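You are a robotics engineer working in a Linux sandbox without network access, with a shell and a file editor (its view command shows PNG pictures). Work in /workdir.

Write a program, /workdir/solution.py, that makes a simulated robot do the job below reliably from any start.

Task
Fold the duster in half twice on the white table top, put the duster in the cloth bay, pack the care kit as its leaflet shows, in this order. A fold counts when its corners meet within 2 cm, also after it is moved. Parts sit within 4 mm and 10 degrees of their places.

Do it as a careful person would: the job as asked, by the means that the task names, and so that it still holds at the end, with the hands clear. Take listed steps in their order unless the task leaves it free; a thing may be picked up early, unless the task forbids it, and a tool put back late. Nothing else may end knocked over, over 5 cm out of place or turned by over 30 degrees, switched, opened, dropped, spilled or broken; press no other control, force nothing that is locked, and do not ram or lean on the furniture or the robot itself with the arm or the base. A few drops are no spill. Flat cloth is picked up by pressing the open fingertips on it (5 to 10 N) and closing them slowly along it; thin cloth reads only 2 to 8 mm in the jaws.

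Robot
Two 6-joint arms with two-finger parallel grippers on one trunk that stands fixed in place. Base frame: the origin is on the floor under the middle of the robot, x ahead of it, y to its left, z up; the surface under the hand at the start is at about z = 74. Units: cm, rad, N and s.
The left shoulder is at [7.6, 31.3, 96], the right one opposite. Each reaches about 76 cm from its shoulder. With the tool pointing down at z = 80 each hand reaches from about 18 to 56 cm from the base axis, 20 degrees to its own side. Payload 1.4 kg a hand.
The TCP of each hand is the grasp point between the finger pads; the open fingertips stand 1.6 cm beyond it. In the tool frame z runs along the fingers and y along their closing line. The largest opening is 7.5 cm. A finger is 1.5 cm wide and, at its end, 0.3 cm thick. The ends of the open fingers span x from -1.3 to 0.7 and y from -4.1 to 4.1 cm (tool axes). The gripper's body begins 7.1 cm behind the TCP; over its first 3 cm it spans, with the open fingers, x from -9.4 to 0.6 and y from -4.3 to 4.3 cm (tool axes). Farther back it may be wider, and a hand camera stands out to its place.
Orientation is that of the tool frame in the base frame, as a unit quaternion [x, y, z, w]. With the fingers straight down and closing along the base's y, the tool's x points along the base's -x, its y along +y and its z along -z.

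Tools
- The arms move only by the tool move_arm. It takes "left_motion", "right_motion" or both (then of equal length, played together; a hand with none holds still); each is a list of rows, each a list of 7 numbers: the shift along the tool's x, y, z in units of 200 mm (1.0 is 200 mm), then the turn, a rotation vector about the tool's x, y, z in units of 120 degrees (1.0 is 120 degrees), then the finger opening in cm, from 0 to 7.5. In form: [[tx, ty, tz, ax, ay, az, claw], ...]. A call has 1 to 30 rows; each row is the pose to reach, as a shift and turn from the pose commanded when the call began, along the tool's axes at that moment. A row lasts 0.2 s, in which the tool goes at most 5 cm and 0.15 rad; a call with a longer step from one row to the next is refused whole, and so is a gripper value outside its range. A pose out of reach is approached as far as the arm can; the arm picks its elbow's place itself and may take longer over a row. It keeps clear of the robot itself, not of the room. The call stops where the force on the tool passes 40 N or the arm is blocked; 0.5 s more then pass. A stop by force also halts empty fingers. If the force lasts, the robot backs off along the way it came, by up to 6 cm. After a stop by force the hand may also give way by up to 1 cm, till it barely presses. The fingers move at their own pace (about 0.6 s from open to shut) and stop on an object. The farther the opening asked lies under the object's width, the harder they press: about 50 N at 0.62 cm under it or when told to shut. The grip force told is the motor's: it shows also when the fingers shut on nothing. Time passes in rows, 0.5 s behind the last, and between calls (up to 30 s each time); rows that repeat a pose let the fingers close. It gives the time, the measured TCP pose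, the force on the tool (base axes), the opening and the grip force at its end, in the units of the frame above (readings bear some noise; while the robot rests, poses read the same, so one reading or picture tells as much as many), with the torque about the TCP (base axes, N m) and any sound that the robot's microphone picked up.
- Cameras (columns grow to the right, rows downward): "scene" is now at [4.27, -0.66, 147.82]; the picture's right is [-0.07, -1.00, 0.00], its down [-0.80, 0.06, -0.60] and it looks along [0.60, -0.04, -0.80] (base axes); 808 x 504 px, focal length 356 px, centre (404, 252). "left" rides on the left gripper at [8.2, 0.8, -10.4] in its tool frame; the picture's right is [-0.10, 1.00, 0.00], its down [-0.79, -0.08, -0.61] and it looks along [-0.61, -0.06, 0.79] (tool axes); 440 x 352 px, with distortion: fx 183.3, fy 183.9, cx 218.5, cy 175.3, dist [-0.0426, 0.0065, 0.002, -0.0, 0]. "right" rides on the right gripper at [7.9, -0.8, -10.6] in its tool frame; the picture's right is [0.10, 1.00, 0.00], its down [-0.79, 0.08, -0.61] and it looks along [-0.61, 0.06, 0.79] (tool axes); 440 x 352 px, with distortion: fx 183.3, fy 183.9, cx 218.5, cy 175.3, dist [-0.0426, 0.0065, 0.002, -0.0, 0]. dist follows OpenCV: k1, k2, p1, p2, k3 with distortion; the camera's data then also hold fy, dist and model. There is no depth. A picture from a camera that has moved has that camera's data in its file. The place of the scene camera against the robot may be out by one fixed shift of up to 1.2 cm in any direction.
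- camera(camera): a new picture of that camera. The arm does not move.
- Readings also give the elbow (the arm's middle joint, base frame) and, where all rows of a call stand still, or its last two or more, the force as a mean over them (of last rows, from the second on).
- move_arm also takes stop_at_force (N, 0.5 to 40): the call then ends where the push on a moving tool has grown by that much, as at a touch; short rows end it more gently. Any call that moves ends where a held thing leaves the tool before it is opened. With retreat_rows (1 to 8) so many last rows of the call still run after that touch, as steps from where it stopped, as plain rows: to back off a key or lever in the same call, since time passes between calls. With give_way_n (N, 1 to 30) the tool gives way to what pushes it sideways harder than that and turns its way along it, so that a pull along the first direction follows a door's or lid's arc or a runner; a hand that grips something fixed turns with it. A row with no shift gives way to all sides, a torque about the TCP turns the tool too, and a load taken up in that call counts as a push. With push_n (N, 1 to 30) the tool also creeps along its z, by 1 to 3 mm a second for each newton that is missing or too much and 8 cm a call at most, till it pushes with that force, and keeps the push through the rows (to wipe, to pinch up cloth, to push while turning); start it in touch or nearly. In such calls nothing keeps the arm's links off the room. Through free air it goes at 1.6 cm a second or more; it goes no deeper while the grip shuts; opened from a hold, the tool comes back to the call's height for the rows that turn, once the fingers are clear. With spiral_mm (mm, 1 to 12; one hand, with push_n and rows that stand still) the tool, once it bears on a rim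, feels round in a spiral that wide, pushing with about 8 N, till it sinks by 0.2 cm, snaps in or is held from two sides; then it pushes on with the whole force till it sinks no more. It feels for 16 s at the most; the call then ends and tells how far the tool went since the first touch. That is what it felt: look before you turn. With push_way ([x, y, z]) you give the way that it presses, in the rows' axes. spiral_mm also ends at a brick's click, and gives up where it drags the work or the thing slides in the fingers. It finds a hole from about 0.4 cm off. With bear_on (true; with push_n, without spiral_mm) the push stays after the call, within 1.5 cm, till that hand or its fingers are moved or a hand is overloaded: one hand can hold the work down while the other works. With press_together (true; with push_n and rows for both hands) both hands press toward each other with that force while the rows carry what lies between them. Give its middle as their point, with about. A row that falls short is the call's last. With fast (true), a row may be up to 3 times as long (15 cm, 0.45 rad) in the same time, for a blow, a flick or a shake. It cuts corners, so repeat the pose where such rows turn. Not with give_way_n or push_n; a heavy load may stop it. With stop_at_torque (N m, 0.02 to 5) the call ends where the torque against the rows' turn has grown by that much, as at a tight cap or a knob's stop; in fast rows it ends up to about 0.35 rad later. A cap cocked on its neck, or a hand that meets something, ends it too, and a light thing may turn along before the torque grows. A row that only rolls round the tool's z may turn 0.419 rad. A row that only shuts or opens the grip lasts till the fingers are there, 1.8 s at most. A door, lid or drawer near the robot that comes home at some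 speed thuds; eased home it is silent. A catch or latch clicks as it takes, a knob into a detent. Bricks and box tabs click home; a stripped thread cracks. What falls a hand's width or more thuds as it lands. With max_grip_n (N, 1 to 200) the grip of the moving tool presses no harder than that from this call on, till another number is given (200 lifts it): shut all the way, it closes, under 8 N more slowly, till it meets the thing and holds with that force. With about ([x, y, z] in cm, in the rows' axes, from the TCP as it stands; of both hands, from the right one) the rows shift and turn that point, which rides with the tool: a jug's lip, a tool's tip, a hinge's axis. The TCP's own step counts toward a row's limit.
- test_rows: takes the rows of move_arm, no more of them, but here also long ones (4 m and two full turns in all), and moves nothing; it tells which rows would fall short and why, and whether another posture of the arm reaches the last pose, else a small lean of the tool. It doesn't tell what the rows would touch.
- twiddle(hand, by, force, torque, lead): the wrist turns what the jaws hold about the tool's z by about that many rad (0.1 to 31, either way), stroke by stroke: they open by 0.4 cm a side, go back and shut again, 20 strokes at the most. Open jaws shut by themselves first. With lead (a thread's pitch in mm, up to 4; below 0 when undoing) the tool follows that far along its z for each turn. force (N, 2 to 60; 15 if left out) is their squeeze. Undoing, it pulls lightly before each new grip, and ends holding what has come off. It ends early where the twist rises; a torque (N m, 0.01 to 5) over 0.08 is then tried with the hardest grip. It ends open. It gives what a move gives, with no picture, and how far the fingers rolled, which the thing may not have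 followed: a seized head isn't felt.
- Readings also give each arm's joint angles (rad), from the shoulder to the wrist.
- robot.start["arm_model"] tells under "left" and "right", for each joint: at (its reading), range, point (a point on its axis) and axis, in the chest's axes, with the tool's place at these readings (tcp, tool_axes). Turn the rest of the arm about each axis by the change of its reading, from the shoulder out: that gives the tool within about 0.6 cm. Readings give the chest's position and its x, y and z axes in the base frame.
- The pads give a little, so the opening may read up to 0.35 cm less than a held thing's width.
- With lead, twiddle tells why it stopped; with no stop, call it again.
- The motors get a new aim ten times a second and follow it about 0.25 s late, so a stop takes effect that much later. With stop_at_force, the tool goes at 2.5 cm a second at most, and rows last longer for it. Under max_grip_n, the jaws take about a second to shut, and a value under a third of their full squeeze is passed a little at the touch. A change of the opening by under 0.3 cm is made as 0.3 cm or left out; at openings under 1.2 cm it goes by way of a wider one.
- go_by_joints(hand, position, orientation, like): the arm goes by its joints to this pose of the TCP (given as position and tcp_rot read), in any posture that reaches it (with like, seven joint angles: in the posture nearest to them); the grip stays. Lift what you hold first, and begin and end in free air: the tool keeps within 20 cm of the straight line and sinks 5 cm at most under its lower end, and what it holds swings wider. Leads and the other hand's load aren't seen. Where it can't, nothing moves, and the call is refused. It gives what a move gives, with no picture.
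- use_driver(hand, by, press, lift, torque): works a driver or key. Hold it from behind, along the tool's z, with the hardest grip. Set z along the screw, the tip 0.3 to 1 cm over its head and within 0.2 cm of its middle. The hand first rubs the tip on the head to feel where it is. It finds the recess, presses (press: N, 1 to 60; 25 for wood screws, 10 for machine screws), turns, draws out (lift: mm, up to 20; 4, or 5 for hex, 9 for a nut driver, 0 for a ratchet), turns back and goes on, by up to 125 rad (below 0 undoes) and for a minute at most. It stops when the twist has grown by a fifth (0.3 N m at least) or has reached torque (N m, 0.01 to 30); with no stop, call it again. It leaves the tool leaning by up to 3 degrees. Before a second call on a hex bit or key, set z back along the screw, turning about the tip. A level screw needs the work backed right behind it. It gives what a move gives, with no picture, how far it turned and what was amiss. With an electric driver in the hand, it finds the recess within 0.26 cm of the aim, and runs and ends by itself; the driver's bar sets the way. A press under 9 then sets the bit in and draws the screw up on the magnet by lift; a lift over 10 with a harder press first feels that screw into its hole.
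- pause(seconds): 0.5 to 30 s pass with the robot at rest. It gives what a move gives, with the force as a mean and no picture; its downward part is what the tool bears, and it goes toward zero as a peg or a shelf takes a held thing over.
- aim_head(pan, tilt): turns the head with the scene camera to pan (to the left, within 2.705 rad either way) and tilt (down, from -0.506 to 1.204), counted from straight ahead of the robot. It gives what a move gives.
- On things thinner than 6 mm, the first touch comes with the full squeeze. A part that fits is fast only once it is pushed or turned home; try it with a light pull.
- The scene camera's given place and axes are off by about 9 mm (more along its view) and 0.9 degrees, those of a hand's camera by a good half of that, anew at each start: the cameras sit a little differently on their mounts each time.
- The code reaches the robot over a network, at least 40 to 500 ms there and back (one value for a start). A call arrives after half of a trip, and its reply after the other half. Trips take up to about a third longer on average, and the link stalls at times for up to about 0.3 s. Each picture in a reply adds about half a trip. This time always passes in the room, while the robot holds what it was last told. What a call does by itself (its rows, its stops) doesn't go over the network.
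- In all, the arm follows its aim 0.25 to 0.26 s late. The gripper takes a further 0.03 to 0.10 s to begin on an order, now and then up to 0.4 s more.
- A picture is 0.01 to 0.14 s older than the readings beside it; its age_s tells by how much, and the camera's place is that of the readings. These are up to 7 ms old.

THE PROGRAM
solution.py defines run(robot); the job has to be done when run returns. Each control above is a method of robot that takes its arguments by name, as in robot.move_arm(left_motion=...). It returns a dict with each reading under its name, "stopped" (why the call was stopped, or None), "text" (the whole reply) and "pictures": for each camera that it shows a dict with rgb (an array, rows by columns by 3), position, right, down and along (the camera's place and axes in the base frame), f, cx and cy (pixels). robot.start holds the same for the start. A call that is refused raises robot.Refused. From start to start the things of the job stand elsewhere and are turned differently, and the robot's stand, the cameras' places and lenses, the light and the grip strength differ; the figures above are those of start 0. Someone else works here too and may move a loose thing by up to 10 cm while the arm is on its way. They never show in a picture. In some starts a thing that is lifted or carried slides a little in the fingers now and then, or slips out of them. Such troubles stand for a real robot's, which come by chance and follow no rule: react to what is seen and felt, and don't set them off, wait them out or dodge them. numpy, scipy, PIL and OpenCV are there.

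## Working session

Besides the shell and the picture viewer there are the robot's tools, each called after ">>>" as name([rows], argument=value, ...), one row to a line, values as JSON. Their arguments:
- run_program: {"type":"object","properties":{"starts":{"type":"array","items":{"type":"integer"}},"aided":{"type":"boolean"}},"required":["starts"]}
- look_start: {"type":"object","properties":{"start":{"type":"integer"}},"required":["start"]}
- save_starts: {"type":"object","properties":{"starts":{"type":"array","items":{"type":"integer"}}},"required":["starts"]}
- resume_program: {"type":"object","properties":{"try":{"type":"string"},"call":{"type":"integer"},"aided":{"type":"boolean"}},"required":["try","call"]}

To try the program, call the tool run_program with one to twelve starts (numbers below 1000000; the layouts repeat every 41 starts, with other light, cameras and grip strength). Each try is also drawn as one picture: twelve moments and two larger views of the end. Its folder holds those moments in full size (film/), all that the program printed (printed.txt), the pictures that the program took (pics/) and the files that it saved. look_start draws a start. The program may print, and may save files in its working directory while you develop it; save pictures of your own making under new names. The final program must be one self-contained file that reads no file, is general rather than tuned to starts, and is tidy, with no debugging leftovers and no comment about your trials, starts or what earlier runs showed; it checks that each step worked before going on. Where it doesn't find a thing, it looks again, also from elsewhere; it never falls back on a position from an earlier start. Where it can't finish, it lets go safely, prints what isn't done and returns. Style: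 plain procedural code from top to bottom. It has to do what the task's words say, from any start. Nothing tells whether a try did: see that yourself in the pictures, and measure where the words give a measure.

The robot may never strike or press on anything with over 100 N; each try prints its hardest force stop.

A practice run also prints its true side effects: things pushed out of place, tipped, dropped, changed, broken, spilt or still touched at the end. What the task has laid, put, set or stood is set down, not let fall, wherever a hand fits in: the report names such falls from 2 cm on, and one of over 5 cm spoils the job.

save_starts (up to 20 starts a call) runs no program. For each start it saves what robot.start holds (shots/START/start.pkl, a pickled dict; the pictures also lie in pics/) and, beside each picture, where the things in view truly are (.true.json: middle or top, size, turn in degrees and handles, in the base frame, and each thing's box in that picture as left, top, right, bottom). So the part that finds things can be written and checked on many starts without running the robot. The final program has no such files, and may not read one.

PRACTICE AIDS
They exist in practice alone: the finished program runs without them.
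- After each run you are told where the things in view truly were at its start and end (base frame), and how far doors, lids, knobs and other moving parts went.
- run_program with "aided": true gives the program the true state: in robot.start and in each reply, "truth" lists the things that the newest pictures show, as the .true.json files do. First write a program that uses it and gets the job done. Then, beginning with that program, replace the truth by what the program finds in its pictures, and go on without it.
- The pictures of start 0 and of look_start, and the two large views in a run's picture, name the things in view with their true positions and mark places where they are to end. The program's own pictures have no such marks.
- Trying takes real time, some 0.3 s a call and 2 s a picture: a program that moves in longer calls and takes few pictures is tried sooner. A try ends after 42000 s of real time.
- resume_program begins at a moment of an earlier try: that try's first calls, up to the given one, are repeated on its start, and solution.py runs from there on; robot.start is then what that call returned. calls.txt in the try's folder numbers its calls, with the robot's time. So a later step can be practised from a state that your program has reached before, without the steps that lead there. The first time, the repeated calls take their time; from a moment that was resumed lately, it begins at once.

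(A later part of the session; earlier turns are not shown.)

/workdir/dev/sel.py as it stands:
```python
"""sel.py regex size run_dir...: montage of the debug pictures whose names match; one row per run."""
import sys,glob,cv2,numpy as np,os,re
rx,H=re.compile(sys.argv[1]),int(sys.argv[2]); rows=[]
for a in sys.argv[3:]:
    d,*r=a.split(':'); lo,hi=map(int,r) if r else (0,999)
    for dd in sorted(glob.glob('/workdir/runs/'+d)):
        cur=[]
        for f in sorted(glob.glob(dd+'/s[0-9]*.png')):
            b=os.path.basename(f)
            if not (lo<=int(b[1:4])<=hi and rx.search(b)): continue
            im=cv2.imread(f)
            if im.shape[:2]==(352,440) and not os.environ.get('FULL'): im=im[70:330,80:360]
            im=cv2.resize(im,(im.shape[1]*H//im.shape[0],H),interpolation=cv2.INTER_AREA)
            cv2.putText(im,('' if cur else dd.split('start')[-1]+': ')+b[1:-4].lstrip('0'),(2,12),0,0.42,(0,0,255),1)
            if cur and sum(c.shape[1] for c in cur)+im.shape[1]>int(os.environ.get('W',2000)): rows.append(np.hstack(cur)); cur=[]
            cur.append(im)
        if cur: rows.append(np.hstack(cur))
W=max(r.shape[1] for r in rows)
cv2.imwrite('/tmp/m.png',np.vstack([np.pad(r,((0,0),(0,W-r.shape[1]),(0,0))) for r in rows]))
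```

```bash
cd /workdir/dev; cat t39.py; grep -n "EDGE\|   edge\|FAR\|corner \|BRUSHNEAR\|SMOOTH\| loop " ../runs/213_start86/log.txt | sed -n 12,120p | cut -c1-230
```

```text
"""first folds: what the far end was like"""
import sys,glob,re,numpy as np,cv2
np.set_printoptions(precision=1,suppress=True)
ims=[]
for d in sorted(glob.glob('/workdir/runs/'+sys.argv[1])):
    L=open(d+'/log.txt').read().splitlines()
    for i,l in enumerate(L):
        m=re.search(r'top (\d+) edge \((\[\[.*?\]\]), ([\d.]+)',l)
        if m: n,op,C0=int(m[1]),float(m[3]),np.array(eval(m[2])); k=n
        if re.search(r' corner (left|right) ',l) and 'n' in dir(): k+=1
        if ' FAR ' in l:
            ok=any(' DOWN ' in x for x in L[i:i+5])
            c=[re.search(r'corner \w+ ([\d.]+) \[.*?\] \[(.*?)\] \S+ \((\d), array\(\[(.*?)\]\)\) ?(\w*)',x) for x in L[i-2:i]]
            t=re.search(r'\((\[\[.*?\]\])',l); C=np.array(eval(t[1])) if t else None
            far=np.argsort(-C0[:,0])[:2]; far=far[np.argsort(-C0[far,1])]
            res=next((x.split('FOLDED')[1] for x in L[i:i+25] if 'FOLDED' in x),'') if ok else 'ABORT'
            print(d[-2:],'%3d'%n,op,' '.join('%s%s'%(m[1],m[5][:1]) for m in c if m),l.split('FAR')[1].split('(')[0][:22],'true',C[far[0]]-[0,0,74],C[far[1]]-[0,0,74],res)
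            if not ok:
                im=np.hstack([cv2.imread(glob.glob(d+'/s%03d_*'%j)[0])[:260,60:380] for j in (k-1,k)]); im=cv2.resize(im,None,fx=.59,fy=.59,interpolation=cv2.INTER_AREA); cv2.putText(im,'%s %d'%(d[-2:],n),(2,12),0,.45,(255,0,0),1); ims.append(im)
while len(ims)%5: ims.append(ims[0]*0)
cv2.imwrite('/tmp/m.png',np.vstack([np.hstack(ims[i:i+5]) for i in range(0,len(ims),5)]))
127: 401.8 corner right 0.74 [ 55.31 -16.17] [1.9 0.7] 0.03 (0, array([-1.1, -0.3])) 
140: 418.0 corner left 0.73 [55.31 12.13] [1.  0.9] 0.00 (3, array([-1.5, -0.9])) 
141: 418.0 corner right 0.67 [ 57.21 -15.47] [ 0.3 -0.4] 0.00 (0, array([-1.5, -0.3])) 
148: 438.2 top 32 loop ([[55.8, -16.0, 74.1], [28.9, -15.7, 74.1], [26.1, 12.1, 74.1], [55.3, 13.0, 75.0]], 0.99, 75.3) area 834 [26.9, 27.9, 29.2, 29.0, 40.9, 39.0]
149: 438.2 BRUSHNEAR {'right': np.float64(2.7)} ([[55.8, -16.0, 74.1], [28.9, -15.7, 74.1], [26.1, 12.1, 74.1], [55.3, 13.0, 75.0]], 0.99, 75.3)
156: 458.3 top 33 loop ([[55.6, -16.1, 74.1], [28.4, -15.4, 74.1], [25.8, 11.8, 74.1], [54.8, 12.6, 75.0]], 0.98, 75.0) area 838 [27.2, 27.3, 29.0, 28.7, 40.8, 38.5]
158: 458.3 EDGE False
160: 466.6 corner left 0.82 [26.38 11.3 ] [-0.3  0.4] 0.00 (2, array([ 0. , -0.1])) 
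161: 466.6 corner right 0.66 [ 26.65 -17.19] [0.1 0.1] 0.02 (1, array([2. , 1.5])) BLUNT
176: 482.9    edge 28.80 span 22.82 False 0.18 0.18
179: 494.9 SMOOTH ([[54.8, -16.2, 74.1], [29.4, -13.7, 77.0], [28.5, 12.2, 76.9], [53.9, 12.6, 75.0]], 0.89, 78.9)
180: 494.9 corner left 0.76 [55.36 12.81] [ 1.1 -3. ] -0.03 (2, array([0.5, 1.4])) 
181: 494.9 corner right 0.55 [ 55.36 -15.99] [0. 0.] 0.00 (1, array([0.2, 0.5])) 
194: 511.1 corner left 0.75 [56.46  9.81] [1.8 0.9] 0.00 (2, array([-0.9,  0.4])) 
195: 511.1 corner right 0.55 [ 55.36 -15.99] [0. 0.] 0.00 (1, array([-0.2,  0.3])) 
208: 530.9 top 41 loop ([[28.4, -18.5, 74.5], [54.6, -15.8, 75.6], [57.5, 11.0, 74.4], [27.9, 10.6, 74.1]], 1.0, 75.6) area 847 [26.4, 27.0, 29.6, 29.1, 41.4, 37.6]
210: 530.9 EDGE False
212: 539.6 corner left 0.81 [28.64 10.45] [-0.6  0.3] 0.06 (3, array([ 0.2, -0.3])) 
213: 539.6 corner right 0.82 [ 29.24 -18.37] [-0.7 -0.1] 0.00 (0, array([ 0.2, -0.2])) 
228: 556.0    edge 29.22 span 26.64 True 0.18 0.15
229: 567.9 corner left 0.81 [43.  14.9] [0.2 1. ] 0.00 (2, array([-0.1, -0.4])) 
230: 567.9 corner right 0.55 [ 43.  -13.9] [0. 0.] 0.00 (1, array([-2. ,  2.6])) 
231: 567.9 FAR False 0.0 ([[33.7, -14.0, 80.6], [40.7, -11.1, 75.7], [42.8, 15.7, 74.4], [33.4, 14.0, 80.4]], 0.51, 81.9)
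234: 580.5 SMOOTH ([[33.7, -14.0, 80.6], [40.7, -11.1, 75.7], [42.8, 15.7, 74.4], [33.4, 14.0, 80.4]], 0.51, 81.9)
235: 580.5 corner left 0.71 [55.12 13.06] [-0.3 -0.9] -0.03 (3, array([-0.2, -0.4])) 
236: 580.5 corner right 0.77 [ 55.12 -15.74] [1.5 0.7] 0.00 (0, array([-1.2, -0.3])) 
249: 596.6 corner left 0.64 [54.82 12.16] [1.6 1. ] -0.05 (3, array([-1.7, -1.3])) 
250: 596.6 corner right 0.65 [ 56.62 -15.04] [ 0.3 -0.2] 0.00 (0, array([-1.4, -0.4])) 
257: 616.4 top 51 loop ([[55.2, -15.5, 74.1], [29.6, -11.7, 74.1], [26.6, 14.2, 74.1], [55.4, 12.8, 75.1]], 0.99, 75.1) area 839 [25.9, 26.1, 28.9, 28.3, 41.2, 35.6]
258: 616.4 BRUSHNEAR {'right': np.float64(3.4)} ([[55.2, -15.5, 74.1], [29.6, -11.7, 74.1], [26.6, 14.2, 74.1], [55.4, 12.8, 75.1]], 0.99, 75.1)
265: 636.5 top 52 loop ([[55.2, -15.5, 74.1], [29.7, -11.8, 74.1], [26.6, 14.2, 74.1], [55.4, 12.8, 75.1]], 0.99, 75.1) area 839 [25.8, 26.2, 28.9, 28.3, 41.2, 35.6]
267: 636.5 EDGE False
269: 644.7 corner left 0.82 [27.   13.85] [-0.1  0.2] 0.00 (2, array([ 0., -0.])) 
270: 644.7 corner right 0.66 [ 26.59 -15.42] [0. 0.] 0.02 (1, array([3.4, 3.4])) BLUNT
285: 661.2    edge 29.47 span 23.56 False 0.21 0.18
288: 673.1 SMOOTH ([[54.7, -15.4, 74.1], [29.7, -12.1, 76.7], [29.6, 13.9, 76.9], [54.6, 13.0, 75.1]], 0.89, 78.7)
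289: 673.1 corner left 0.66 [55.15 13.01] [ 1.  -2.8] 0.00 (2, array([-0.5,  0.7])) 
290: 673.1 corner right 0.55 [ 55.15 -15.79] [0. 0.] 0.00 (1, array([-1.2,  1.1])) 
303: 689.3 corner left 0.72 [56.15 10.21] [2.1 0.2] -0.08 (2, array([-0.8,  0.8])) 
304: 689.3 corner right 0.55 [ 55.15 -15.79] [0. 0.] 0.00 (1, array([-1.4,  0.7])) 
317: 709.6 top 60 loop ([[26.9, -16.6, 74.5], [53.2, -15.1, 75.6], [57.6, 11.4, 74.6], [28.3, 11.5, 74.1]], 0.99, 75.6) area 842 [26.4, 26.9, 29.3, 28.1, 41.6, 36.5]
318: 709.6 BRUSHNEAR {'left': np.float64(1.6)} ([[26.9, -16.6, 74.5], [53.2, -15.1, 75.6], [57.6, 11.4, 74.6], [28.3, 11.5, 74.1]], 0.99, 75.6)
325: 730.6 top 61 loop ([[26.9, -16.6, 74.5], [53.2, -15.1, 75.6], [57.6, 11.4, 74.6], [28.2, 11.7, 74.1]], 0.99, 75.6) area 842 [26.4, 26.9, 29.4, 28.3, 41.6, 36.7]
327: 730.6 EDGE False
329: 744.1 corner left 0.80 [29.21 11.74] [-0.7  0.4] 0.06 (3, array([ 0. , -0.6])) 
330: 744.1 corner right 0.82 [ 27.48 -16.38] [-0.4 -0.2] 0.00 (0, array([ 0.1, -0.2])) 
345: 760.3    edge 28.75 span 26.41 True 0.21 0.18
346: 772.2 corner left 0.82 [43.  14.9] [0.4 0. ] -0.03 (2, array([-0.1, -0.2])) 
347: 772.2 corner right 0.55 [ 43.  -13.9] [0. 0.] 0.00 (1, array([-2.9,  2.1])) 
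348: 772.2 FAR False 0.0 ([[33.7, -13.9, 80.9], [39.8, -11.6, 75.6], [43.0, 14.9, 74.6], [33.3, 13.7, 80.4]], 0.51, 81.8)
351: 785.1 SMOOTH ([[33.7, -13.9, 80.9], [39.8, -11.6, 75.6], [43.0, 14.9, 74.6], [33.3, 13.7, 80.4]], 0.51, 81.8)
352: 785.1 corner left 0.69 [55.28 13.1 ] [ 0.4 -1.3] -0.03 (3, array([-0.6, -0.3])) 
353: 785.1 corner right 0.73 [ 55.28 -15.7 ] [1.8 0.2] 0.03 (0, array([-1.1,  0. ])) 
366: 801.1 corner left 0.77 [55.68 11.8 ] [1.3 0.6] -0.08 (3, array([-1.5, -0.4])) 
367: 801.1 corner right 0.60 [ 57.08 -15.5 ] [ 0.7 -0.4] 0.00 (0, array([-1.6, -0.2])) 
374: 821.2 top 71 loop ([[55.9, -15.9, 74.1], [30.4, -12.6, 74.1], [26.9, 13.6, 74.1], [56.0, 12.6, 75.1]], 0.99, 75.1) area 848 [25.7, 26.4, 29.1, 28.5, 41.4, 35.9]
375: 821.2 BRUSHNEAR {'right': np.float64(3.4)} ([[55.9, -15.9, 74.1], [30.4, -12.6, 74.1], [26.9, 13.6, 74.1], [56.0, 12.6, 75.1]], 0.99, 75.1)
382: 841.3 top 72 loop ([[55.9, -15.9, 74.1], [30.4, -12.6, 74.1], [26.9, 13.6, 74.1], [56.0, 12.6, 75.1]], 0.99, 75.1) area 848 [25.7, 26.4, 29.1, 28.5, 41.4, 35.9]
384: 841.3 EDGE False
386: 849.6 corner left 0.82 [27.28 13.15] [-0.1  0.3] 0.00 (2, array([ 0., -0.])) 
387: 849.6 corner right 0.67 [ 27.09 -16.18] [0. 0.] 0.01 (1, array([3.6, 3.4])) BLUNT
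402: 866.0    edge 29.64 span 23.81 False 0.18 0.18
405: 878.0 SMOOTH ([[55.2, -15.9, 74.1], [29.9, -12.8, 76.7], [30.0, 13.3, 76.8], [55.0, 12.7, 75.1]], 0.89, 78.6)
406: 878.0 corner left 0.77 [55.16 13.  ] [ 1. -2.] 0.03 (2, array([0.2, 0.8])) 
407: 878.0 corner right 0.55 [ 55.16 -15.8 ] [0. 0.] 0.00 (1, array([-0.2,  1. ])) 
420: 894.1 corner left 0.76 [56.16 11.  ] [1.5 0.3] 0.00 (2, array([-1. ,  0.4])) 
421: 894.1 corner right 0.55 [ 55.16 -15.8 ] [0. 0.] 0.00 (1, array([-0.6,  0.8])) 
434: 914.5 top 80 loop ([[28.2, -18.3, 74.8], [53.8, -14.9, 75.6], [56.3, 11.7, 74.9], [27.1, 10.6, 74.1]], 0.96, 75.6) area 845 [25.8, 26.7, 29.2, 28.9, 41.1, 37.0]
436: 914.5 EDGE False
438: 928.5 corner left 0.80 [27.97 10.46] [-0.7  0. ] 0.12 (3, array([ 0.2, -0. ])) 
439: 928.5 corner right 0.81 [ 28.86 -18.07] [-0.7 -0.2] -0.06 (0, array([ 0.4, -0.2])) 
448: 941.0    edge 28.75 span 26.62 True 0.21 0.18
449: 953.1 corner left 0.80 [43.  14.9] [0.4 1.1] 0.00 (2, array([-0.2, -0.4])) 
450: 953.1 corner right 0.55 [ 43.  -13.9] [0. 0.] 0.00 (1, array([-2.6,  3. ])) 
451: 953.1 FAR False 0.0 ([[33.4, -13.8, 80.8], [40.1, -10.7, 75.7], [42.9, 15.8, 74.7], [33.1, 14.2, 80.7]], 0.55, 82.1)
454: 965.6 SMOOTH ([[33.4, -13.8, 80.8], [40.1, -10.7, 75.7], [42.9, 15.8, 74.7], [33.1, 14.2, 80.7]], 0.55, 82.1)
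455: 965.6 corner left 0.77 [54.99 13.21] [-0.1 -0.5] -0.03 (3, array([-0.1, -0.7])) 
456: 965.6 corner right 0.76 [ 54.99 -15.59] [1.9 0.8] 0.00 (0, array([-1. , -0.1])) 
469: 981.8 corner left 0.68 [54.89 12.71] [1.6 0.3] -0.05 (3, array([-1.1, -0.8])) 
470: 981.8 corner right 0.67 [ 56.89 -14.79] [ 0.4 -0.2] 0.03 (0, array([-1.5, -0.4])) 
477:1001.7 top 90 loop ([[55.6, -15.2, 74.1], [30.0, -11.1, 74.1], [27.2, 15.1, 74.1], [56.4, 13.5, 74.9]], 0.97, 74.9) area 848 [25.9, 26.3, 29.3, 28.7, 41.5, 36.1]
478:1001.7 BRUSHNEAR {'right': np.float64(3.7)} ([[55.6, -15.2, 74.1], [30.0, -11.1, 74.1], [27.2, 15.1, 74.1], [56.4, 13.5, 74.9]], 0.97, 74.9)
485:1022.2 top 91 loop ([[55.5, -15.2, 74.1], [29.6, -11.1, 74.1], [27.2, 15.1, 74.1], [56.2, 13.3, 74.9]], 0.99, 74.9) area 851 [26.2, 26.3, 29.1, 28.5, 41.5, 36.1]
487:1022.2 EDGE False
489:1030.5 corner left 0.82 [27.66 14.88] [-0.3  0.2] 0.00 (2, array([ 0.2, -0.1])) 
490:1030.5 corner right 0.66 [ 25.99 -14.59] [0.3 0. ] 0.02 (1, array([3.6, 3.3])) BLUNT
505:1046.9    edge 29.69 span 23.24 False 0.21 0.18
508:1059.0 SMOOTH ([[54.4, -15.5, 74.1], [29.2, -11.8, 76.7], [30.5, 14.4, 76.8], [55.4, 12.9, 74.9]], 0.88, 78.6)
509:1059.0 corner left 0.77 [55.22 12.87] [ 0.4 -2.4] 0.00 (2, array([0.2, 1.1])) 
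510:1059.0 corner right 0.55 [ 55.22 -15.93] [0. 0.] 0.00 (1, array([-2.3,  1.1])) 
523:1075.1 corner left 0.75 [55.62 10.47] [1.5 0.5] -0.03 (2, array([-1. ,  0.4])) 
524:1075.1 corner right 0.55 [ 55.22 -15.93] [0. 0.] 0.00 (1, array([-1.5, -0. ])) 
537:1095.2 top 99 loop ([[26.7, -16.6, 74.6], [54.1, -15.4, 75.4], [56.9, 12.0, 74.6], [27.7, 12.0, 74.1]], 1.0, 75.4) area 853 [27.4, 27.6, 29.2, 28.6, 41.6, 38.1]
539:1095.2 EDGE False
541:1108.9 corner left 0.80 [28.35 11.9 ] [-0.5  0.5] 0.06 (3, array([ 0.2, -0.6])) 
542:1108.9 corner right 0.81 [ 27.61 -16.59] [-0.7  0. ] -0.06 (0, array([ 0.1, -0.2])) 
557:1125.2    edge 29.01 span 26.77 True 0.15 0.18
558:1137.6 corner left 0.80 [43.  14.9] [0.2 1.5] 0.03 (2, array([-0.2, -0.3])) 
559:1137.6 corner right 0.55 [ 43.  -13.9] [0. 0.] 0.00 (1, array([-1.4,  2.7])) 
560:1137.6 FAR False 0.0 ([[33.6, -14.1, 80.4], [41.3, -11.0, 75.4], [42.7, 16.3, 74.6], [33.4, 14.0, 80.3]], 0.5, 81.5)
563:1150.1 SMOOTH ([[33.6, -14.1, 80.4], [41.3, -11.0, 75.4], [42.7, 16.3, 74.6], [33.4, 14.0, 80.3]], 0.5, 81.5)
564:1150.1 corner left 0.67 [55.18 13.02] [-0.3 -1.1] -0.05 (3, array([-0.5, -0.4])) 
565:1150.1 corner right 0.78 [ 55.18 -15.78] [1.5 0.8] 0.03 (0, array([-1.2, -0.5])) 
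578:1166.1 corner left 0.64 [54.88 11.92] [1.8 0.9] -0.08 (3, array([-1.9, -1. ])) 
579:1166.1 corner right 0.63 [ 56.68 -14.98] [ 0.7 -0.3] 0.03 (0, array([-1.6, -0.4])) 
586:1186.2 top 109 loop ([[55.5, -15.5, 74.1], [28.1, -13.6, 74.1], [26.5, 14.4, 74.1], [55.4, 12.8, 75.0]], 1.0, 75.0) area 846 [27.5, 28.0, 29.0, 28.3, 41.7, 38.0]
587:1186.2 BRUSHNEAR {'right': np.float64(3.7)} ([[55.5, -15.5, 74.1], [28.1, -13.6, 74.1], [26.5, 14.4, 74.1], [55.4, 12.8, 75.0]], 1.0, 75.0)
594:1206.4 top 110 loop ([[55.2, -15.6, 74.1], [27.7, -13.7, 74.1], [26.2, 14.3, 74.1], [55.3, 12.6, 75.0]], 1.0, 75.0) area 853 [27.6, 28.0, 29.2, 28.2, 41.7, 38.1]
596:1206.4 EDGE False
```

```bash
cd /workdir/dev; sed -n 288,317p ../runs/213_start86/log.txt | cut -c1-200; W=1900 python3 sel.py '.' 290 213_start86:52:72 >/dev/null
```

```text
 673.1 SMOOTH ([[54.7, -15.4, 74.1], [29.7, -12.1, 76.7], [29.6, 13.9, 76.9], [54.6, 13.0, 75.1]], 0.89, 78.7)
 673.1 corner left 0.66 [55.15 13.01] [ 1.  -2.8] 0.00 (2, array([-0.5,  0.7])) 
 673.1 corner right 0.55 [ 55.15 -15.79] [0. 0.] 0.00 (1, array([-1.2,  1.1])) 
 679.0    pat brush0 left [ 7.53 -2.68  2.3 ] [-0.4, 0.4, -0.6] False
 679.0    pat brush0 right [7.73 2.49 2.48] [-1.3, 0.4, 0.1] False
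 680.8    pat level left [ 7.28 -1.94  0.64] [-2.0, 0.6, 4.7] False
 680.8    pat level right [7.51 2.2  0.13] [-1.8, 0.5, 5.3] False
 683.2    pat brush1 left [ 7.4  -2.38  0.93] [-0.2, 1.3, 0.1] False
 683.2    pat brush1 right [7.45 2.22 0.98] [-2.5, -1.8, 0.2] False
 685.2    pat brush2 left [4.43 0.05 0.86] [-2.2, 0.6, 1.1] False
 685.2    pat brush2 right [4.43 0.12 0.46] [-0.9, -0.5, -1.0] False
 687.7    pat pressed left [0.55 0.6  0.45] [-3.1, 0.6, 3.8] False
 687.7    pat pressed right [ 0.63 -0.19  0.27] [-2.1, -0.5, 3.3] False
 689.3    pat free left [2.24 0.15 4.41] [2.8, -1.1, 0.3] False
 689.3    pat free right [2.28 0.03 4.58] [0.4, -0.9, -0.5] False
 689.3 corner left 0.72 [56.15 10.21] [2.1 0.2] -0.08 (2, array([-0.8,  0.8])) 
 689.3 corner right 0.55 [ 55.15 -15.79] [0. 0.] 0.00 (1, array([-1.4,  0.7])) 
 693.2    pat brush0 left [ 7.48 -2.64  2.44] [-0.2, 0.5, 0.3] False
 693.2    pat brush0 right [7.58 2.32 2.46] [-1.8, 0.3, 0.7] False
 695.1    pat level left [ 7.13 -1.6   0.7 ] [-1.2, 0.7, 4.1] False
 695.1    pat level right [7.44 2.3  0.14] [-0.6, -0.3, 5.3] False
 697.7    pat brush1 left [ 7.45 -2.49  0.93] [-1.8, 0.5, 0.8] False
 697.7    pat brush1 right [7.47 2.42 0.81] [-0.6, -0.3, -0.6] False
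 699.7    pat brush2 left [4.46 0.17 0.5 ] [-2.9, 1.0, 0.7] False
 699.7    pat brush2 right [4.49 0.04 0.63] [-2.5, -0.6, 0.0] False
 702.2    pat pressed left [0.46 0.68 0.44] [0.8, -0.1, 4.2] False
 702.2    pat pressed right [ 0.67 -0.1   0.26] [-0.5, 0.3, 4.2] False
 703.9    pat free left [ 2.21 -0.1   4.41] [4.2, -1.5, -0.7] False
 703.9    pat free right [ 2.21 -0.13  4.52] [3.8, 1.6, -1.0] False
 709.6 top 60 loop ([[26.9, -16.6, 74.5], [53.2, -15.1, 75.6], [57.6, 11.4, 74.6], [28.3, 11.5, 74.1]], 0.99, 75.6) area 842 [26.4, 26.9, 29.3, 28.1, 41.6, 36.5]
```

View /tmp/m.png

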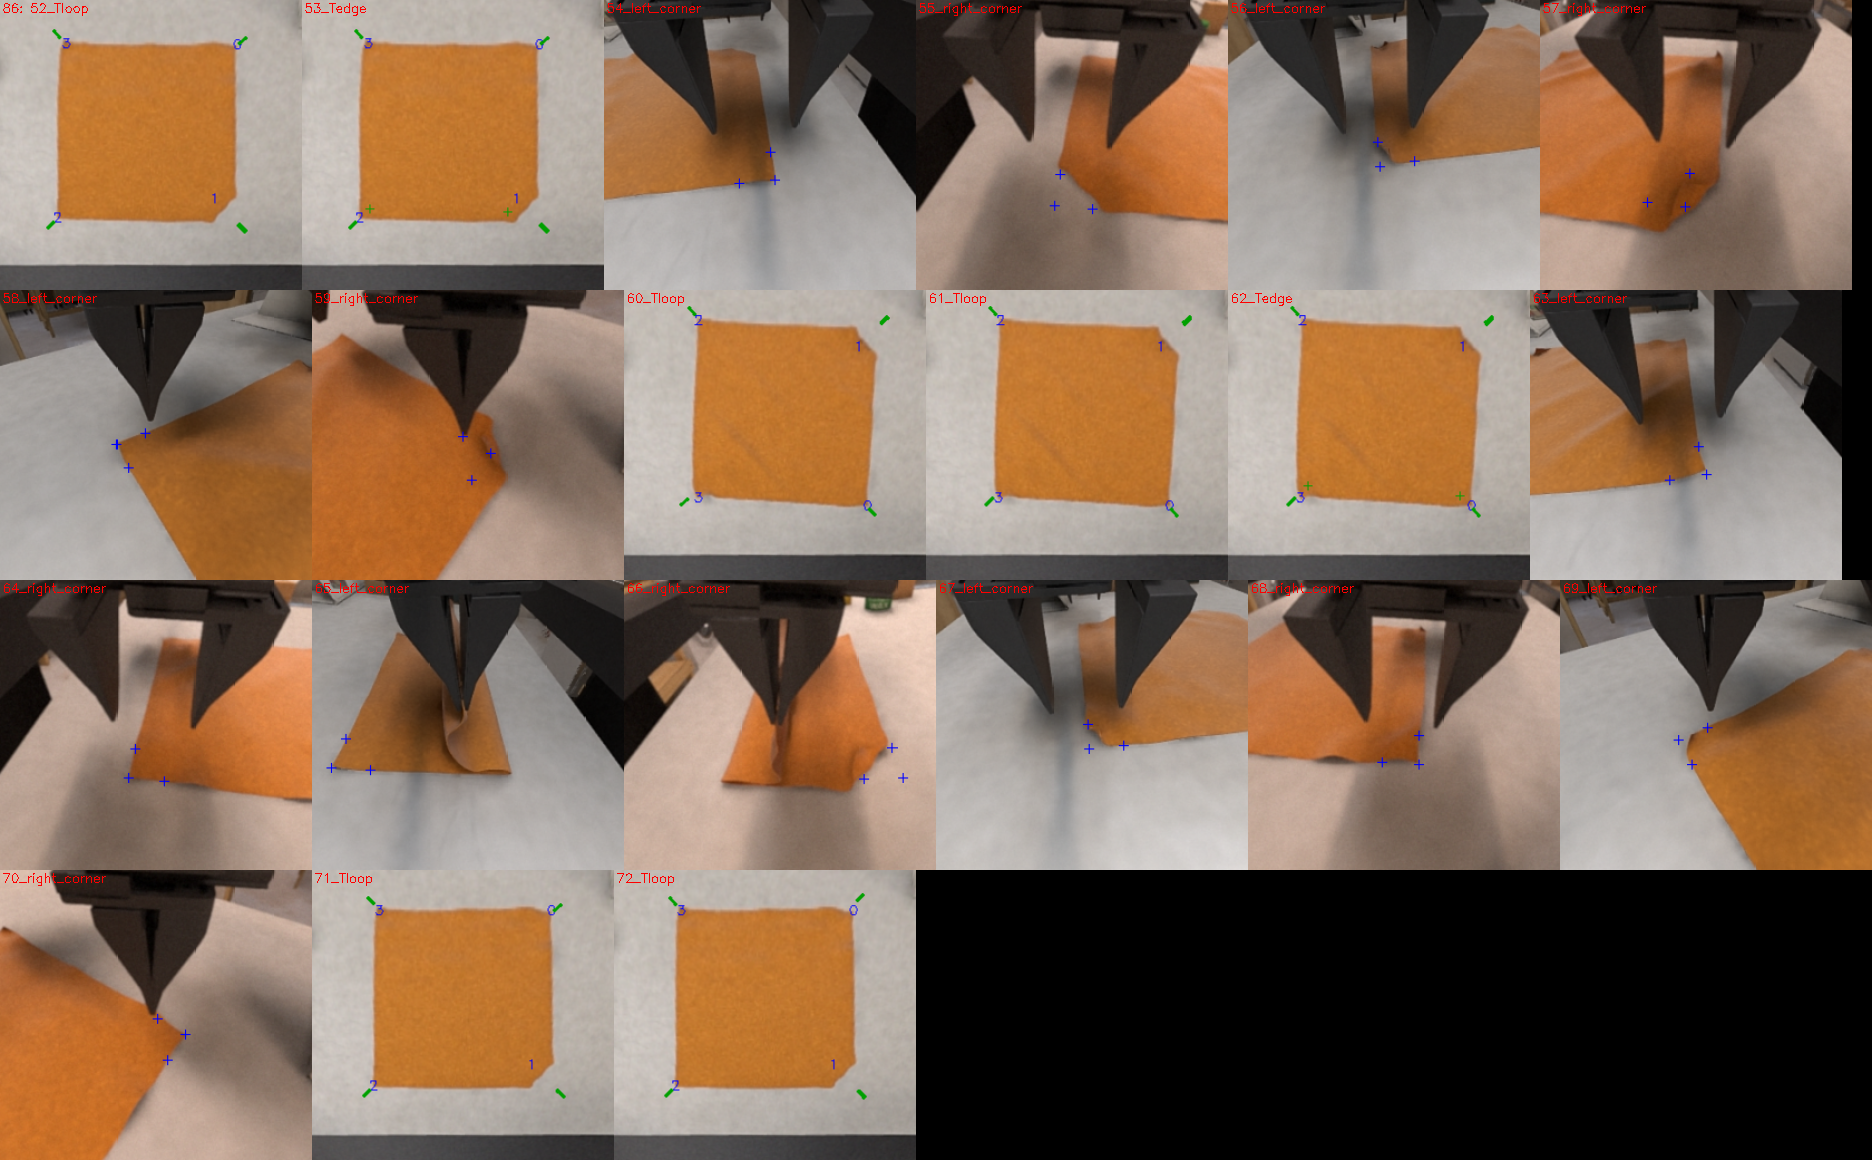

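```bash
cd /workdir/dev; W=1900 python3 sel.py 'Tloop' 182 213_start82:27:90 213_start89:50:250 213_start92:39:130 213_start105:124:255 >/dev/null
```

```text
(no output)
```

View /tmp/m.png

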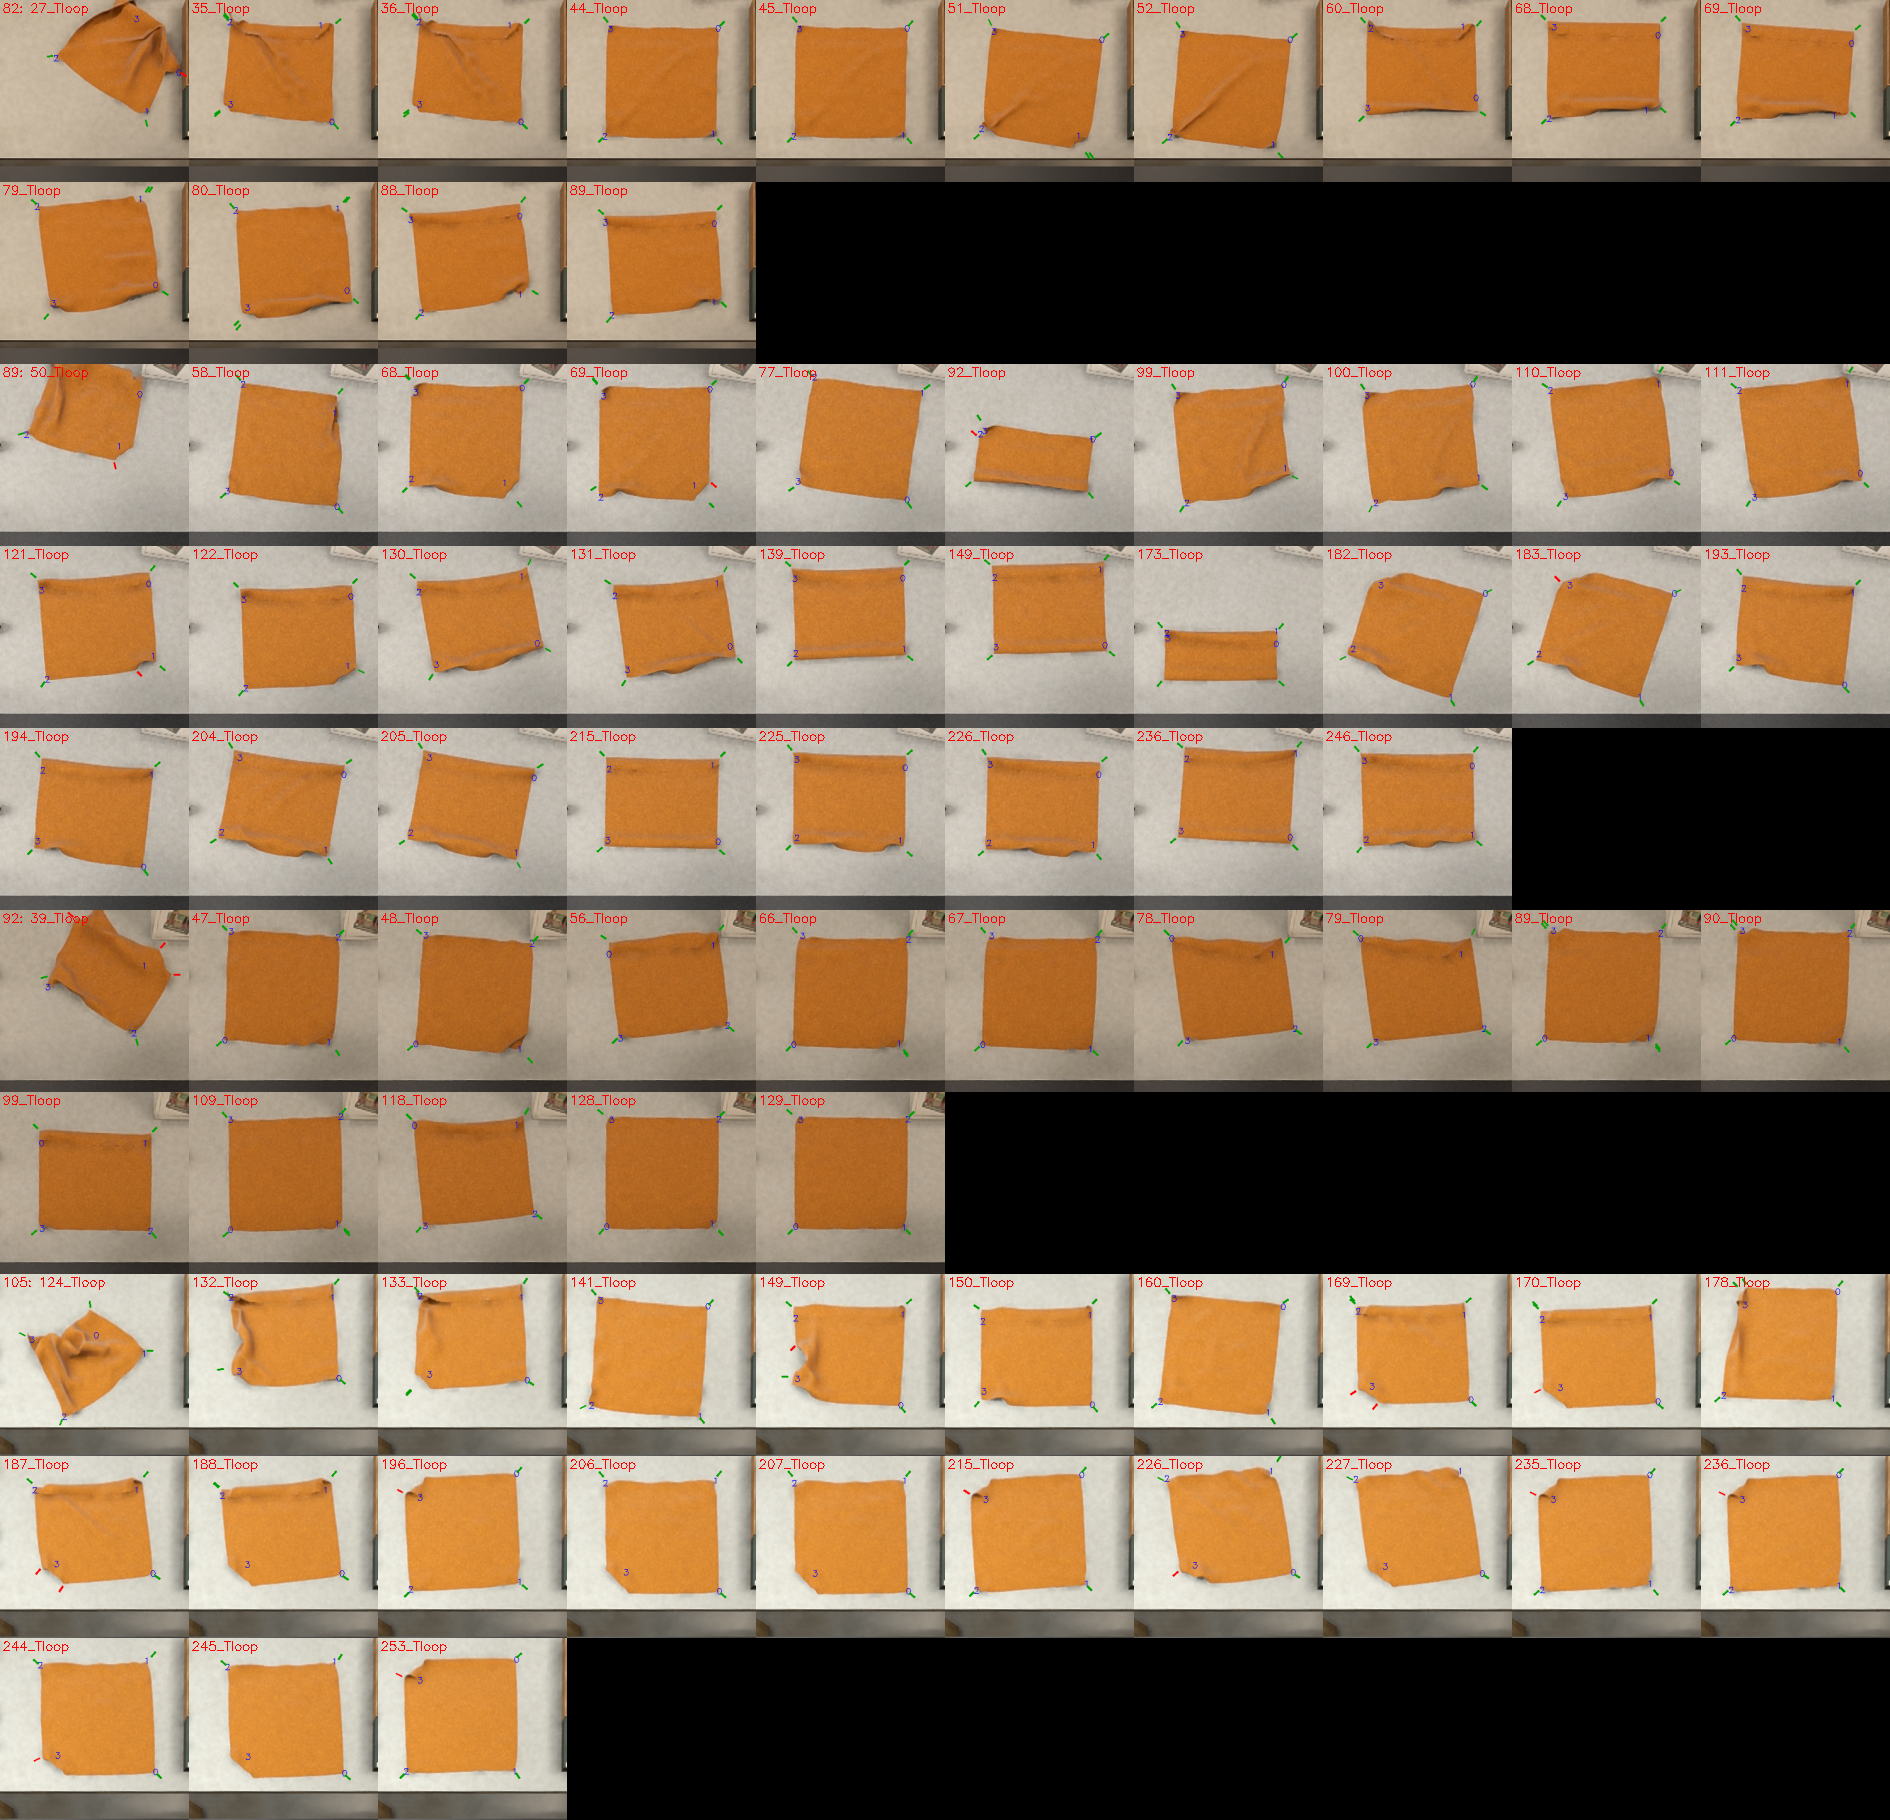

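```bash
cd /workdir/dev; awk '/top 90 loop/,/top 118 loop/' ../runs/213_start92/log.txt | grep -v bear | cut -c1-200; W=1900 python3 sel.py '.' 290 213_start92:91:118 >/dev/null
```

```text
1540.0 top 90 loop ([[29.5, 15.2, 74.7], [28.6, -12.8, 75.4], [57.2, -15.5, 74.7], [57.8, 12.9, 74.3]], 0.99, 75.4) area 859 [28.0, 28.7, 28.4, 28.4, 41.3, 38.9]
1540.0 top 91 edge ([[29.5, 15.2, 74.7], [28.6, -12.8, 75.4], [57.2, -15.5, 74.7], [57.8, 12.9, 74.3]], 0.99, 75.4) area 859 [28.0, 28.7, 28.4, 28.4, 41.3, 38.9]
1540.0 EDGE False
1543.4 MARK edge91
1555.3 corner left 0.81 [29.22 15.01] [-0.6  0.2] 0.00 (0, array([ 0.5, -0.3])) 
1555.3 corner right 0.71 [ 27.45 -13.93] [-0.1  0. ] 0.00 (1, array([0.9, 0.9])) BLUNT
1572.6    PLAY stopped in row 3 (right hand): the held thing left the tool; the commanded pose is now the measured one []
1572.6    pinch left [29.94 13.64] open 5.2 down [-0.19  0.15  0.11] got [ 2.14 -0.11  0.16] gap 0.2 (0, [0.0, 0.3, 2.0])
1572.6    pinch right [ 28.88 -12.55] open 5.2 down [-0.01 -0.1   0.  ] got [ 1.82 -0.27  0.08] gap 0.0 (1, [-0.6, 2.4, -1.3])
1574.5 corner right 0.58 [ 27.35 -13.93] [-0.8  0.8] -0.03 (1, array([3.3, 2.4])) BLUNT
1591.8    pinch right [ 28.52 -11.85] open 6.0 down [ 0.03 -0.11  0.03] got [ 1.26 -0.09  0.06] gap 0.17 (1, [0.2, 1.7, -0.2])
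1591.8    edge 28.41 span 26.44 False 0.2 0.17
1595.5 taut at 26.7 0.2 0.17
1601.9 HELD [52.23 11.75 76.04] [ 52.5  -14.59  75.77]
1603.9 SMOOTH ([[32.3, 14.4, 79.2], [29.8, -10.5, 76.9], [55.0, -16.3, 74.7], [57.4, 12.6, 74.6]], 0.92, 79.2)
1603.9 corner left 0.71 [55.17 12.98] [-1.5 -0.7] -0.16 (0, array([-0.9,  0.4])) 
1603.9 corner right 0.77 [ 55.17 -15.82] [-2.8  0. ] 0.03 (1, array([-2.4,  1.7])) 
1610.5    pat brush0 left [ 7.6  -2.71  2.23] [-2.4, 0.5, 0.5] False
1610.5    pat brush0 right [7.6  2.47 2.33] [-2.1, 0.5, 0.2] False
1612.6    pat level left [ 7.49 -2.13  0.36] [-2.6, 1.4, 5.1] False
1612.6    pat level right [7.35 2.18 0.35] [-1.6, -0.2, 5.6] False
1615.2    pat brush1 left [ 7.55 -2.37  0.75] [-1.9, 1.2, 0.0] False
1615.2    pat brush1 right [7.39 2.32 0.78] [-0.3, 0.1, 0.2] False
1617.4    pat brush2 left [4.53 0.12 0.79] [-1.1, 0.6, -0.1] False
1617.4    pat brush2 right [ 4.42 -0.01  0.75] [-1.8, -0.6, -0.1] False
1620.0    pat pressed left [0.57 0.22 0.14] [-2.6, 1.1, 3.8] False
1620.0    pat pressed right [ 0.65 -0.02 -0.02] [-1.7, -0.3, 3.1] False
1621.8    pat free left [ 2.11 -0.27  4.46] [-5.1, 1.9, 0.2] False
1621.8    pat free right [2.22 0.11 4.42] [4.4, 1.8, -0.4] False
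1621.8 corner left 0.70 [54.17 12.28] [0.9 0.6] -0.08 (0, array([-2.1,  0.3])) 
1621.8 corner right 0.79 [ 54.17 -15.82] [-1.8 -0.1] 0.03 (1, array([-2.6,  1.5])) 
1626.5    pat brush0 right [7.52 2.51 2.32] [-1.4, -1.1, 0.7] False
1628.6    pat level right [7.34 2.21 0.33] [-0.3, 0.1, 5.4] False
1631.3    pat brush1 right [7.46 2.25 0.78] [-1.4, 0.1, -0.3] False
1633.6    pat brush2 right [4.34 0.1  0.75] [-1.5, 0.2, -0.3] False
1636.2    pat pressed right [ 0.68 -0.09 -0.01] [-1.7, 0.1, 3.2] False
1637.9    pat free right [ 2.27 -0.09  4.52] [1.1, 0.3, -0.2] False
1644.0 top 99 loop ([[49.8, 12.9, 75.1], [49.8, -14.5, 75.5], [26.7, -16.0, 74.1], [27.3, 12.6, 75.1]], 0.87, 75.5) area 754 [27.4, 23.2, 28.6, 22.5, 37.0, 35.2]
1644.0 top 100 edge ([[49.8, 12.9, 75.1], [49.8, -14.5, 75.5], [26.7, -16.0, 74.1], [27.3, 12.6, 75.1]], 0.87, 75.5) area 754 [27.4, 23.2, 28.6, 22.5, 37.0, 35.2]
1644.0 EDGE False
1647.1 MARK edge100
1654.1 corner left 0.80 [27.12 13.26] [-0.4  0.3] 0.00 (3, array([ 0.2, -1.2])) 
1654.1 corner right 0.81 [ 26.45 -16.03] [-0.1  0. ] 0.00 (2, array([-0. , -0.2])) 
1673.1    pinch left [28.09 12.03] open 5.2 down [-0.11  0.14  0.13] got [ 2.18 -0.5   0.22] gap 0.17 (3, [-0.0, -0.3, 1.7])
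1673.1    pinch right [ 27.82 -14.59] open 5.2 down [ 0.01 -0.12  0.  ] got [ 1.89 -0.14  0.08] gap 0.2 (2, [-0.2, -1.6, -0.3])
1673.1    edge 29.58 span 26.67 True 0.17 0.2
1686.1 corner left 0.80 [43.  14.9] [ 0.  -0.1] 0.00 (0, array([-0.1, -0.5])) 
1686.1 corner right 0.69 [ 43.  -13.9] [-0.4 -1. ] 0.03 (1, array([-1.7,  1.8])) BLUNT
1686.1 FAR [ 0.4 29.7] 29.702693480558292 ([[43.3, 14.6, 74.9], [41.3, -12.8, 74.1], [33.9, -14.7, 80.3], [34.8, 14.2, 82.5]], 0.56, 82.5)
1690.6 taut at 26.5 0.17 0.2
1697.0 HELD [52.59 11.94 76.13] [ 52.09 -15.05  76.27]
1699.0 SMOOTH ([[43.3, 14.6, 74.9], [41.3, -12.8, 74.1], [33.9, -14.7, 80.3], [34.8, 14.2, 82.5]], 0.56, 82.5)
1699.0 corner left 0.74 [55.14 12.85] [0.5 0.1] 0.00 (3, array([ 0.3, -0.6])) 
1699.0 corner right 0.69 [ 55.14 -15.95] [ 1.2 -0.4] 0.03 (2, array([ 0.2, -0.3])) 
1705.6    pat brush0 left [ 7.23 -2.55  2.7 ] [-1.8, 0.7, -0.2] False
1705.6    pat brush0 right [7.48 2.79 2.77] [-1.8, -0.1, 0.9] False
1707.7    pat level left [ 7.17 -2.16  0.41] [1.6, -1.1, 4.6] False
1707.7    pat level right [7.32 2.42 0.41] [-1.6, -1.4, 5.1] False
1710.2    pat brush1 left [ 7.48 -2.46  0.89] [2.2, -1.5, -0.1] False
1710.2    pat brush1 right [7.33 2.4  0.79] [-1.3, -0.7, -0.2] False
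1712.4    pat brush2 left [ 4.33 -0.01  0.54] [-4.2, 2.5, -0.8] False
1712.4    pat brush2 right [4.53 0.19 0.65] [-1.4, -0.4, -0.4] False
1715.1    pat pressed left [0.61 0.19 0.05] [-2.5, 1.9, 2.4] False
1715.1    pat pressed right [ 0.42 -0.4   0.11] [-0.4, 0.0, 3.2] False
1716.9    pat free left [2.39 0.1  4.54] [3.0, -1.9, -1.2] False
1716.9    pat free right [2.25 0.09 4.3 ] [2.5, 0.8, -0.9] False
1716.9 corner left 0.81 [55.64 12.95] [0.1 0.2] 0.00 (3, array([-0.1, -0.6])) 
1716.9 corner right 0.77 [ 56.34 -16.35] [0.2 0. ] 0.05 (2, array([-0.1, -0.2])) 
1724.2 top 109 loop ([[27.0, 12.9, 74.1], [28.6, -15.4, 75.2], [56.8, -16.3, 74.4], [56.0, 12.8, 74.6]], 1.0, 75.2) area 868 [28.4, 28.2, 29.1, 29.0, 41.7, 39.3]
1724.2 top 110 edge ([[27.0, 12.9, 74.1], [28.6, -15.4, 75.2], [56.8, -16.3, 74.4], [56.0, 12.8, 74.6]], 1.0, 75.2) area 868 [28.4, 28.2, 29.1, 29.0, 41.7, 39.3]
1724.2 EDGE False
1727.5 MARK edge110
1734.5 corner left 0.81 [26.63 12.62] [-0.4  0.3] 0.00 (0, array([ 0.4, -0.3])) 
1734.5 corner right 0.79 [ 27.67 -16.89] [-0.7 -0.1] -0.03 (1, array([1.2, 1.3])) BLUNT
1747.9    pinch left [27.64 11.42] open 5.2 down [-0.03  0.28  0.12] got [1.88 0.31 0.16] gap 0.17 (0, [0.1, 0.5, 0.4])
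1747.9    pinch right [ 28.35 -15.47] open 5.2 down [-0.05 -0.2   0.01] got [ 1.75 -0.25  0.07] gap 0.0 (1, [-2.9, 1.3, -2.1])
1749.7 corner right 0.75 [ 26.97 -16.99] [-1.1  0.9] -0.03 (1, array([1.4, 1.3])) BLUNT
1765.3    pinch right [ 27.7  -14.63] open 6.0 down [-0.08 -0.13  0.03] got [1.58 0.06 0.07] gap 0.2 (1, [-0.4, 1.5, 0.2])
1765.3    edge 29.01 span 26.96 False 0.17 0.2
1768.8 taut at 26.9 0.17 0.2
1775.4 HELD [52.63 11.82 76.02] [ 52.35 -15.03  75.99]
1777.2 SMOOTH ([[29.7, 12.8, 77.6], [28.7, -13.2, 77.4], [50.5, -19.2, 74.4], [54.7, 9.9, 74.6]], 0.85, 78.4)
1777.2 corner left 0.79 [55.29 12.8 ] [-1.8  0. ] 0.03 (0, array([-2.6, -0.7])) 
1777.2 corner right 0.70 [ 55.29 -16.  ] [-1.3 -0.5] 0.03 (1, array([-0.4,  2.5])) 
1783.7    pat brush0 left [ 7.38 -2.39  2.47] [-0.2, 0.9, 0.6] False
1783.7    pat brush0 right [7.7  2.54 2.33] [-0.6, -0.3, 0.9] False
1785.7    pat level left [ 7.24 -1.94  0.36] [0.4, -0.8, 6.8] False
1785.7    pat level right [7.47 2.23 0.32] [-1.5, 0.1, 4.6] False
1788.4    pat brush1 left [ 7.41 -2.35  1.07] [-1.4, 0.8, -0.1] False
1788.4    pat brush1 right [7.46 2.44 1.  ] [-1.5, -0.3, 0.9] False
1790.6    pat brush2 left [4.4  0.02 0.45] [-1.5, 0.9, 0.2] False
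1790.6    pat brush2 right [ 4.47 -0.08  0.59] [-2.6, 0.1, -0.2] False
1793.3    pat pressed left [0.7  0.12 0.09] [0.0, -0.7, 4.3] False
1793.3    pat pressed right [ 0.73 -0.09  0.02] [0.7, 1.2, 5.5] False
1795.1    pat free left [ 2.26 -0.09  4.49] [2.6, -1.1, 0.4] False
1795.1    pat free right [2.25 0.3  4.36] [-2.2, -0.9, 0.1] False
1795.1 corner left 0.55 [54.29 12.8 ] [0. 0.] 0.00 (0, array([0.3, 0.5])) 
1795.1 corner right 0.55 [ 54.29 -16.5 ] [0. 0.] 0.00 (1, array([0., 3.])) 
1799.9    pat brush0 left [ 7.45 -2.28  2.62] [-1.4, 0.9, 0.4] False
1799.9    pat brush0 right [7.67 2.46 2.28] [0.0, -1.5, 0.6] False
1801.9    pat level left [ 7.35 -2.18  0.35] [-0.5, 0.4, 5.0] False
1801.9    pat level right [7.39 2.15 0.33] [-1.1, 1.3, 4.4] False
1804.5    pat brush1 left [ 7.44 -2.46  0.84] [0.3, 0.2, -0.4] False
1804.5    pat brush1 right [7.53 2.51 1.12] [-1.3, -0.7, 1.7] False
1806.9    pat brush2 left [4.36 0.   0.59] [-2.0, 0.3, 0.2] False
1806.9    pat brush2 right [ 4.21 -0.03  0.48] [-2.6, -1.1, -0.1] False
1809.5    pat pressed left [0.65 0.17 0.09] [0.2, -0.6, 5.3] False
1809.5    pat pressed right [ 0.77 -0.01 -0.02] [-1.4, -0.2, 4.9] False
1811.3    pat free left [2.38 0.01 4.44] [0.0, -0.2, 0.0] False
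1811.3    pat free right [2.36 0.14 4.62] [3.2, 1.6, -0.2] False
1817.1 top 118 loop ([[54.5, 14.1, 75.8], [54.7, -12.9, 75.8], [31.2, -17.7, 74.1], [27.9, 11.3, 74.1]], 0.88, 75.8) area 766 [27.0, 24.0, 29.2, 26.8, 39.5, 36.1]
```

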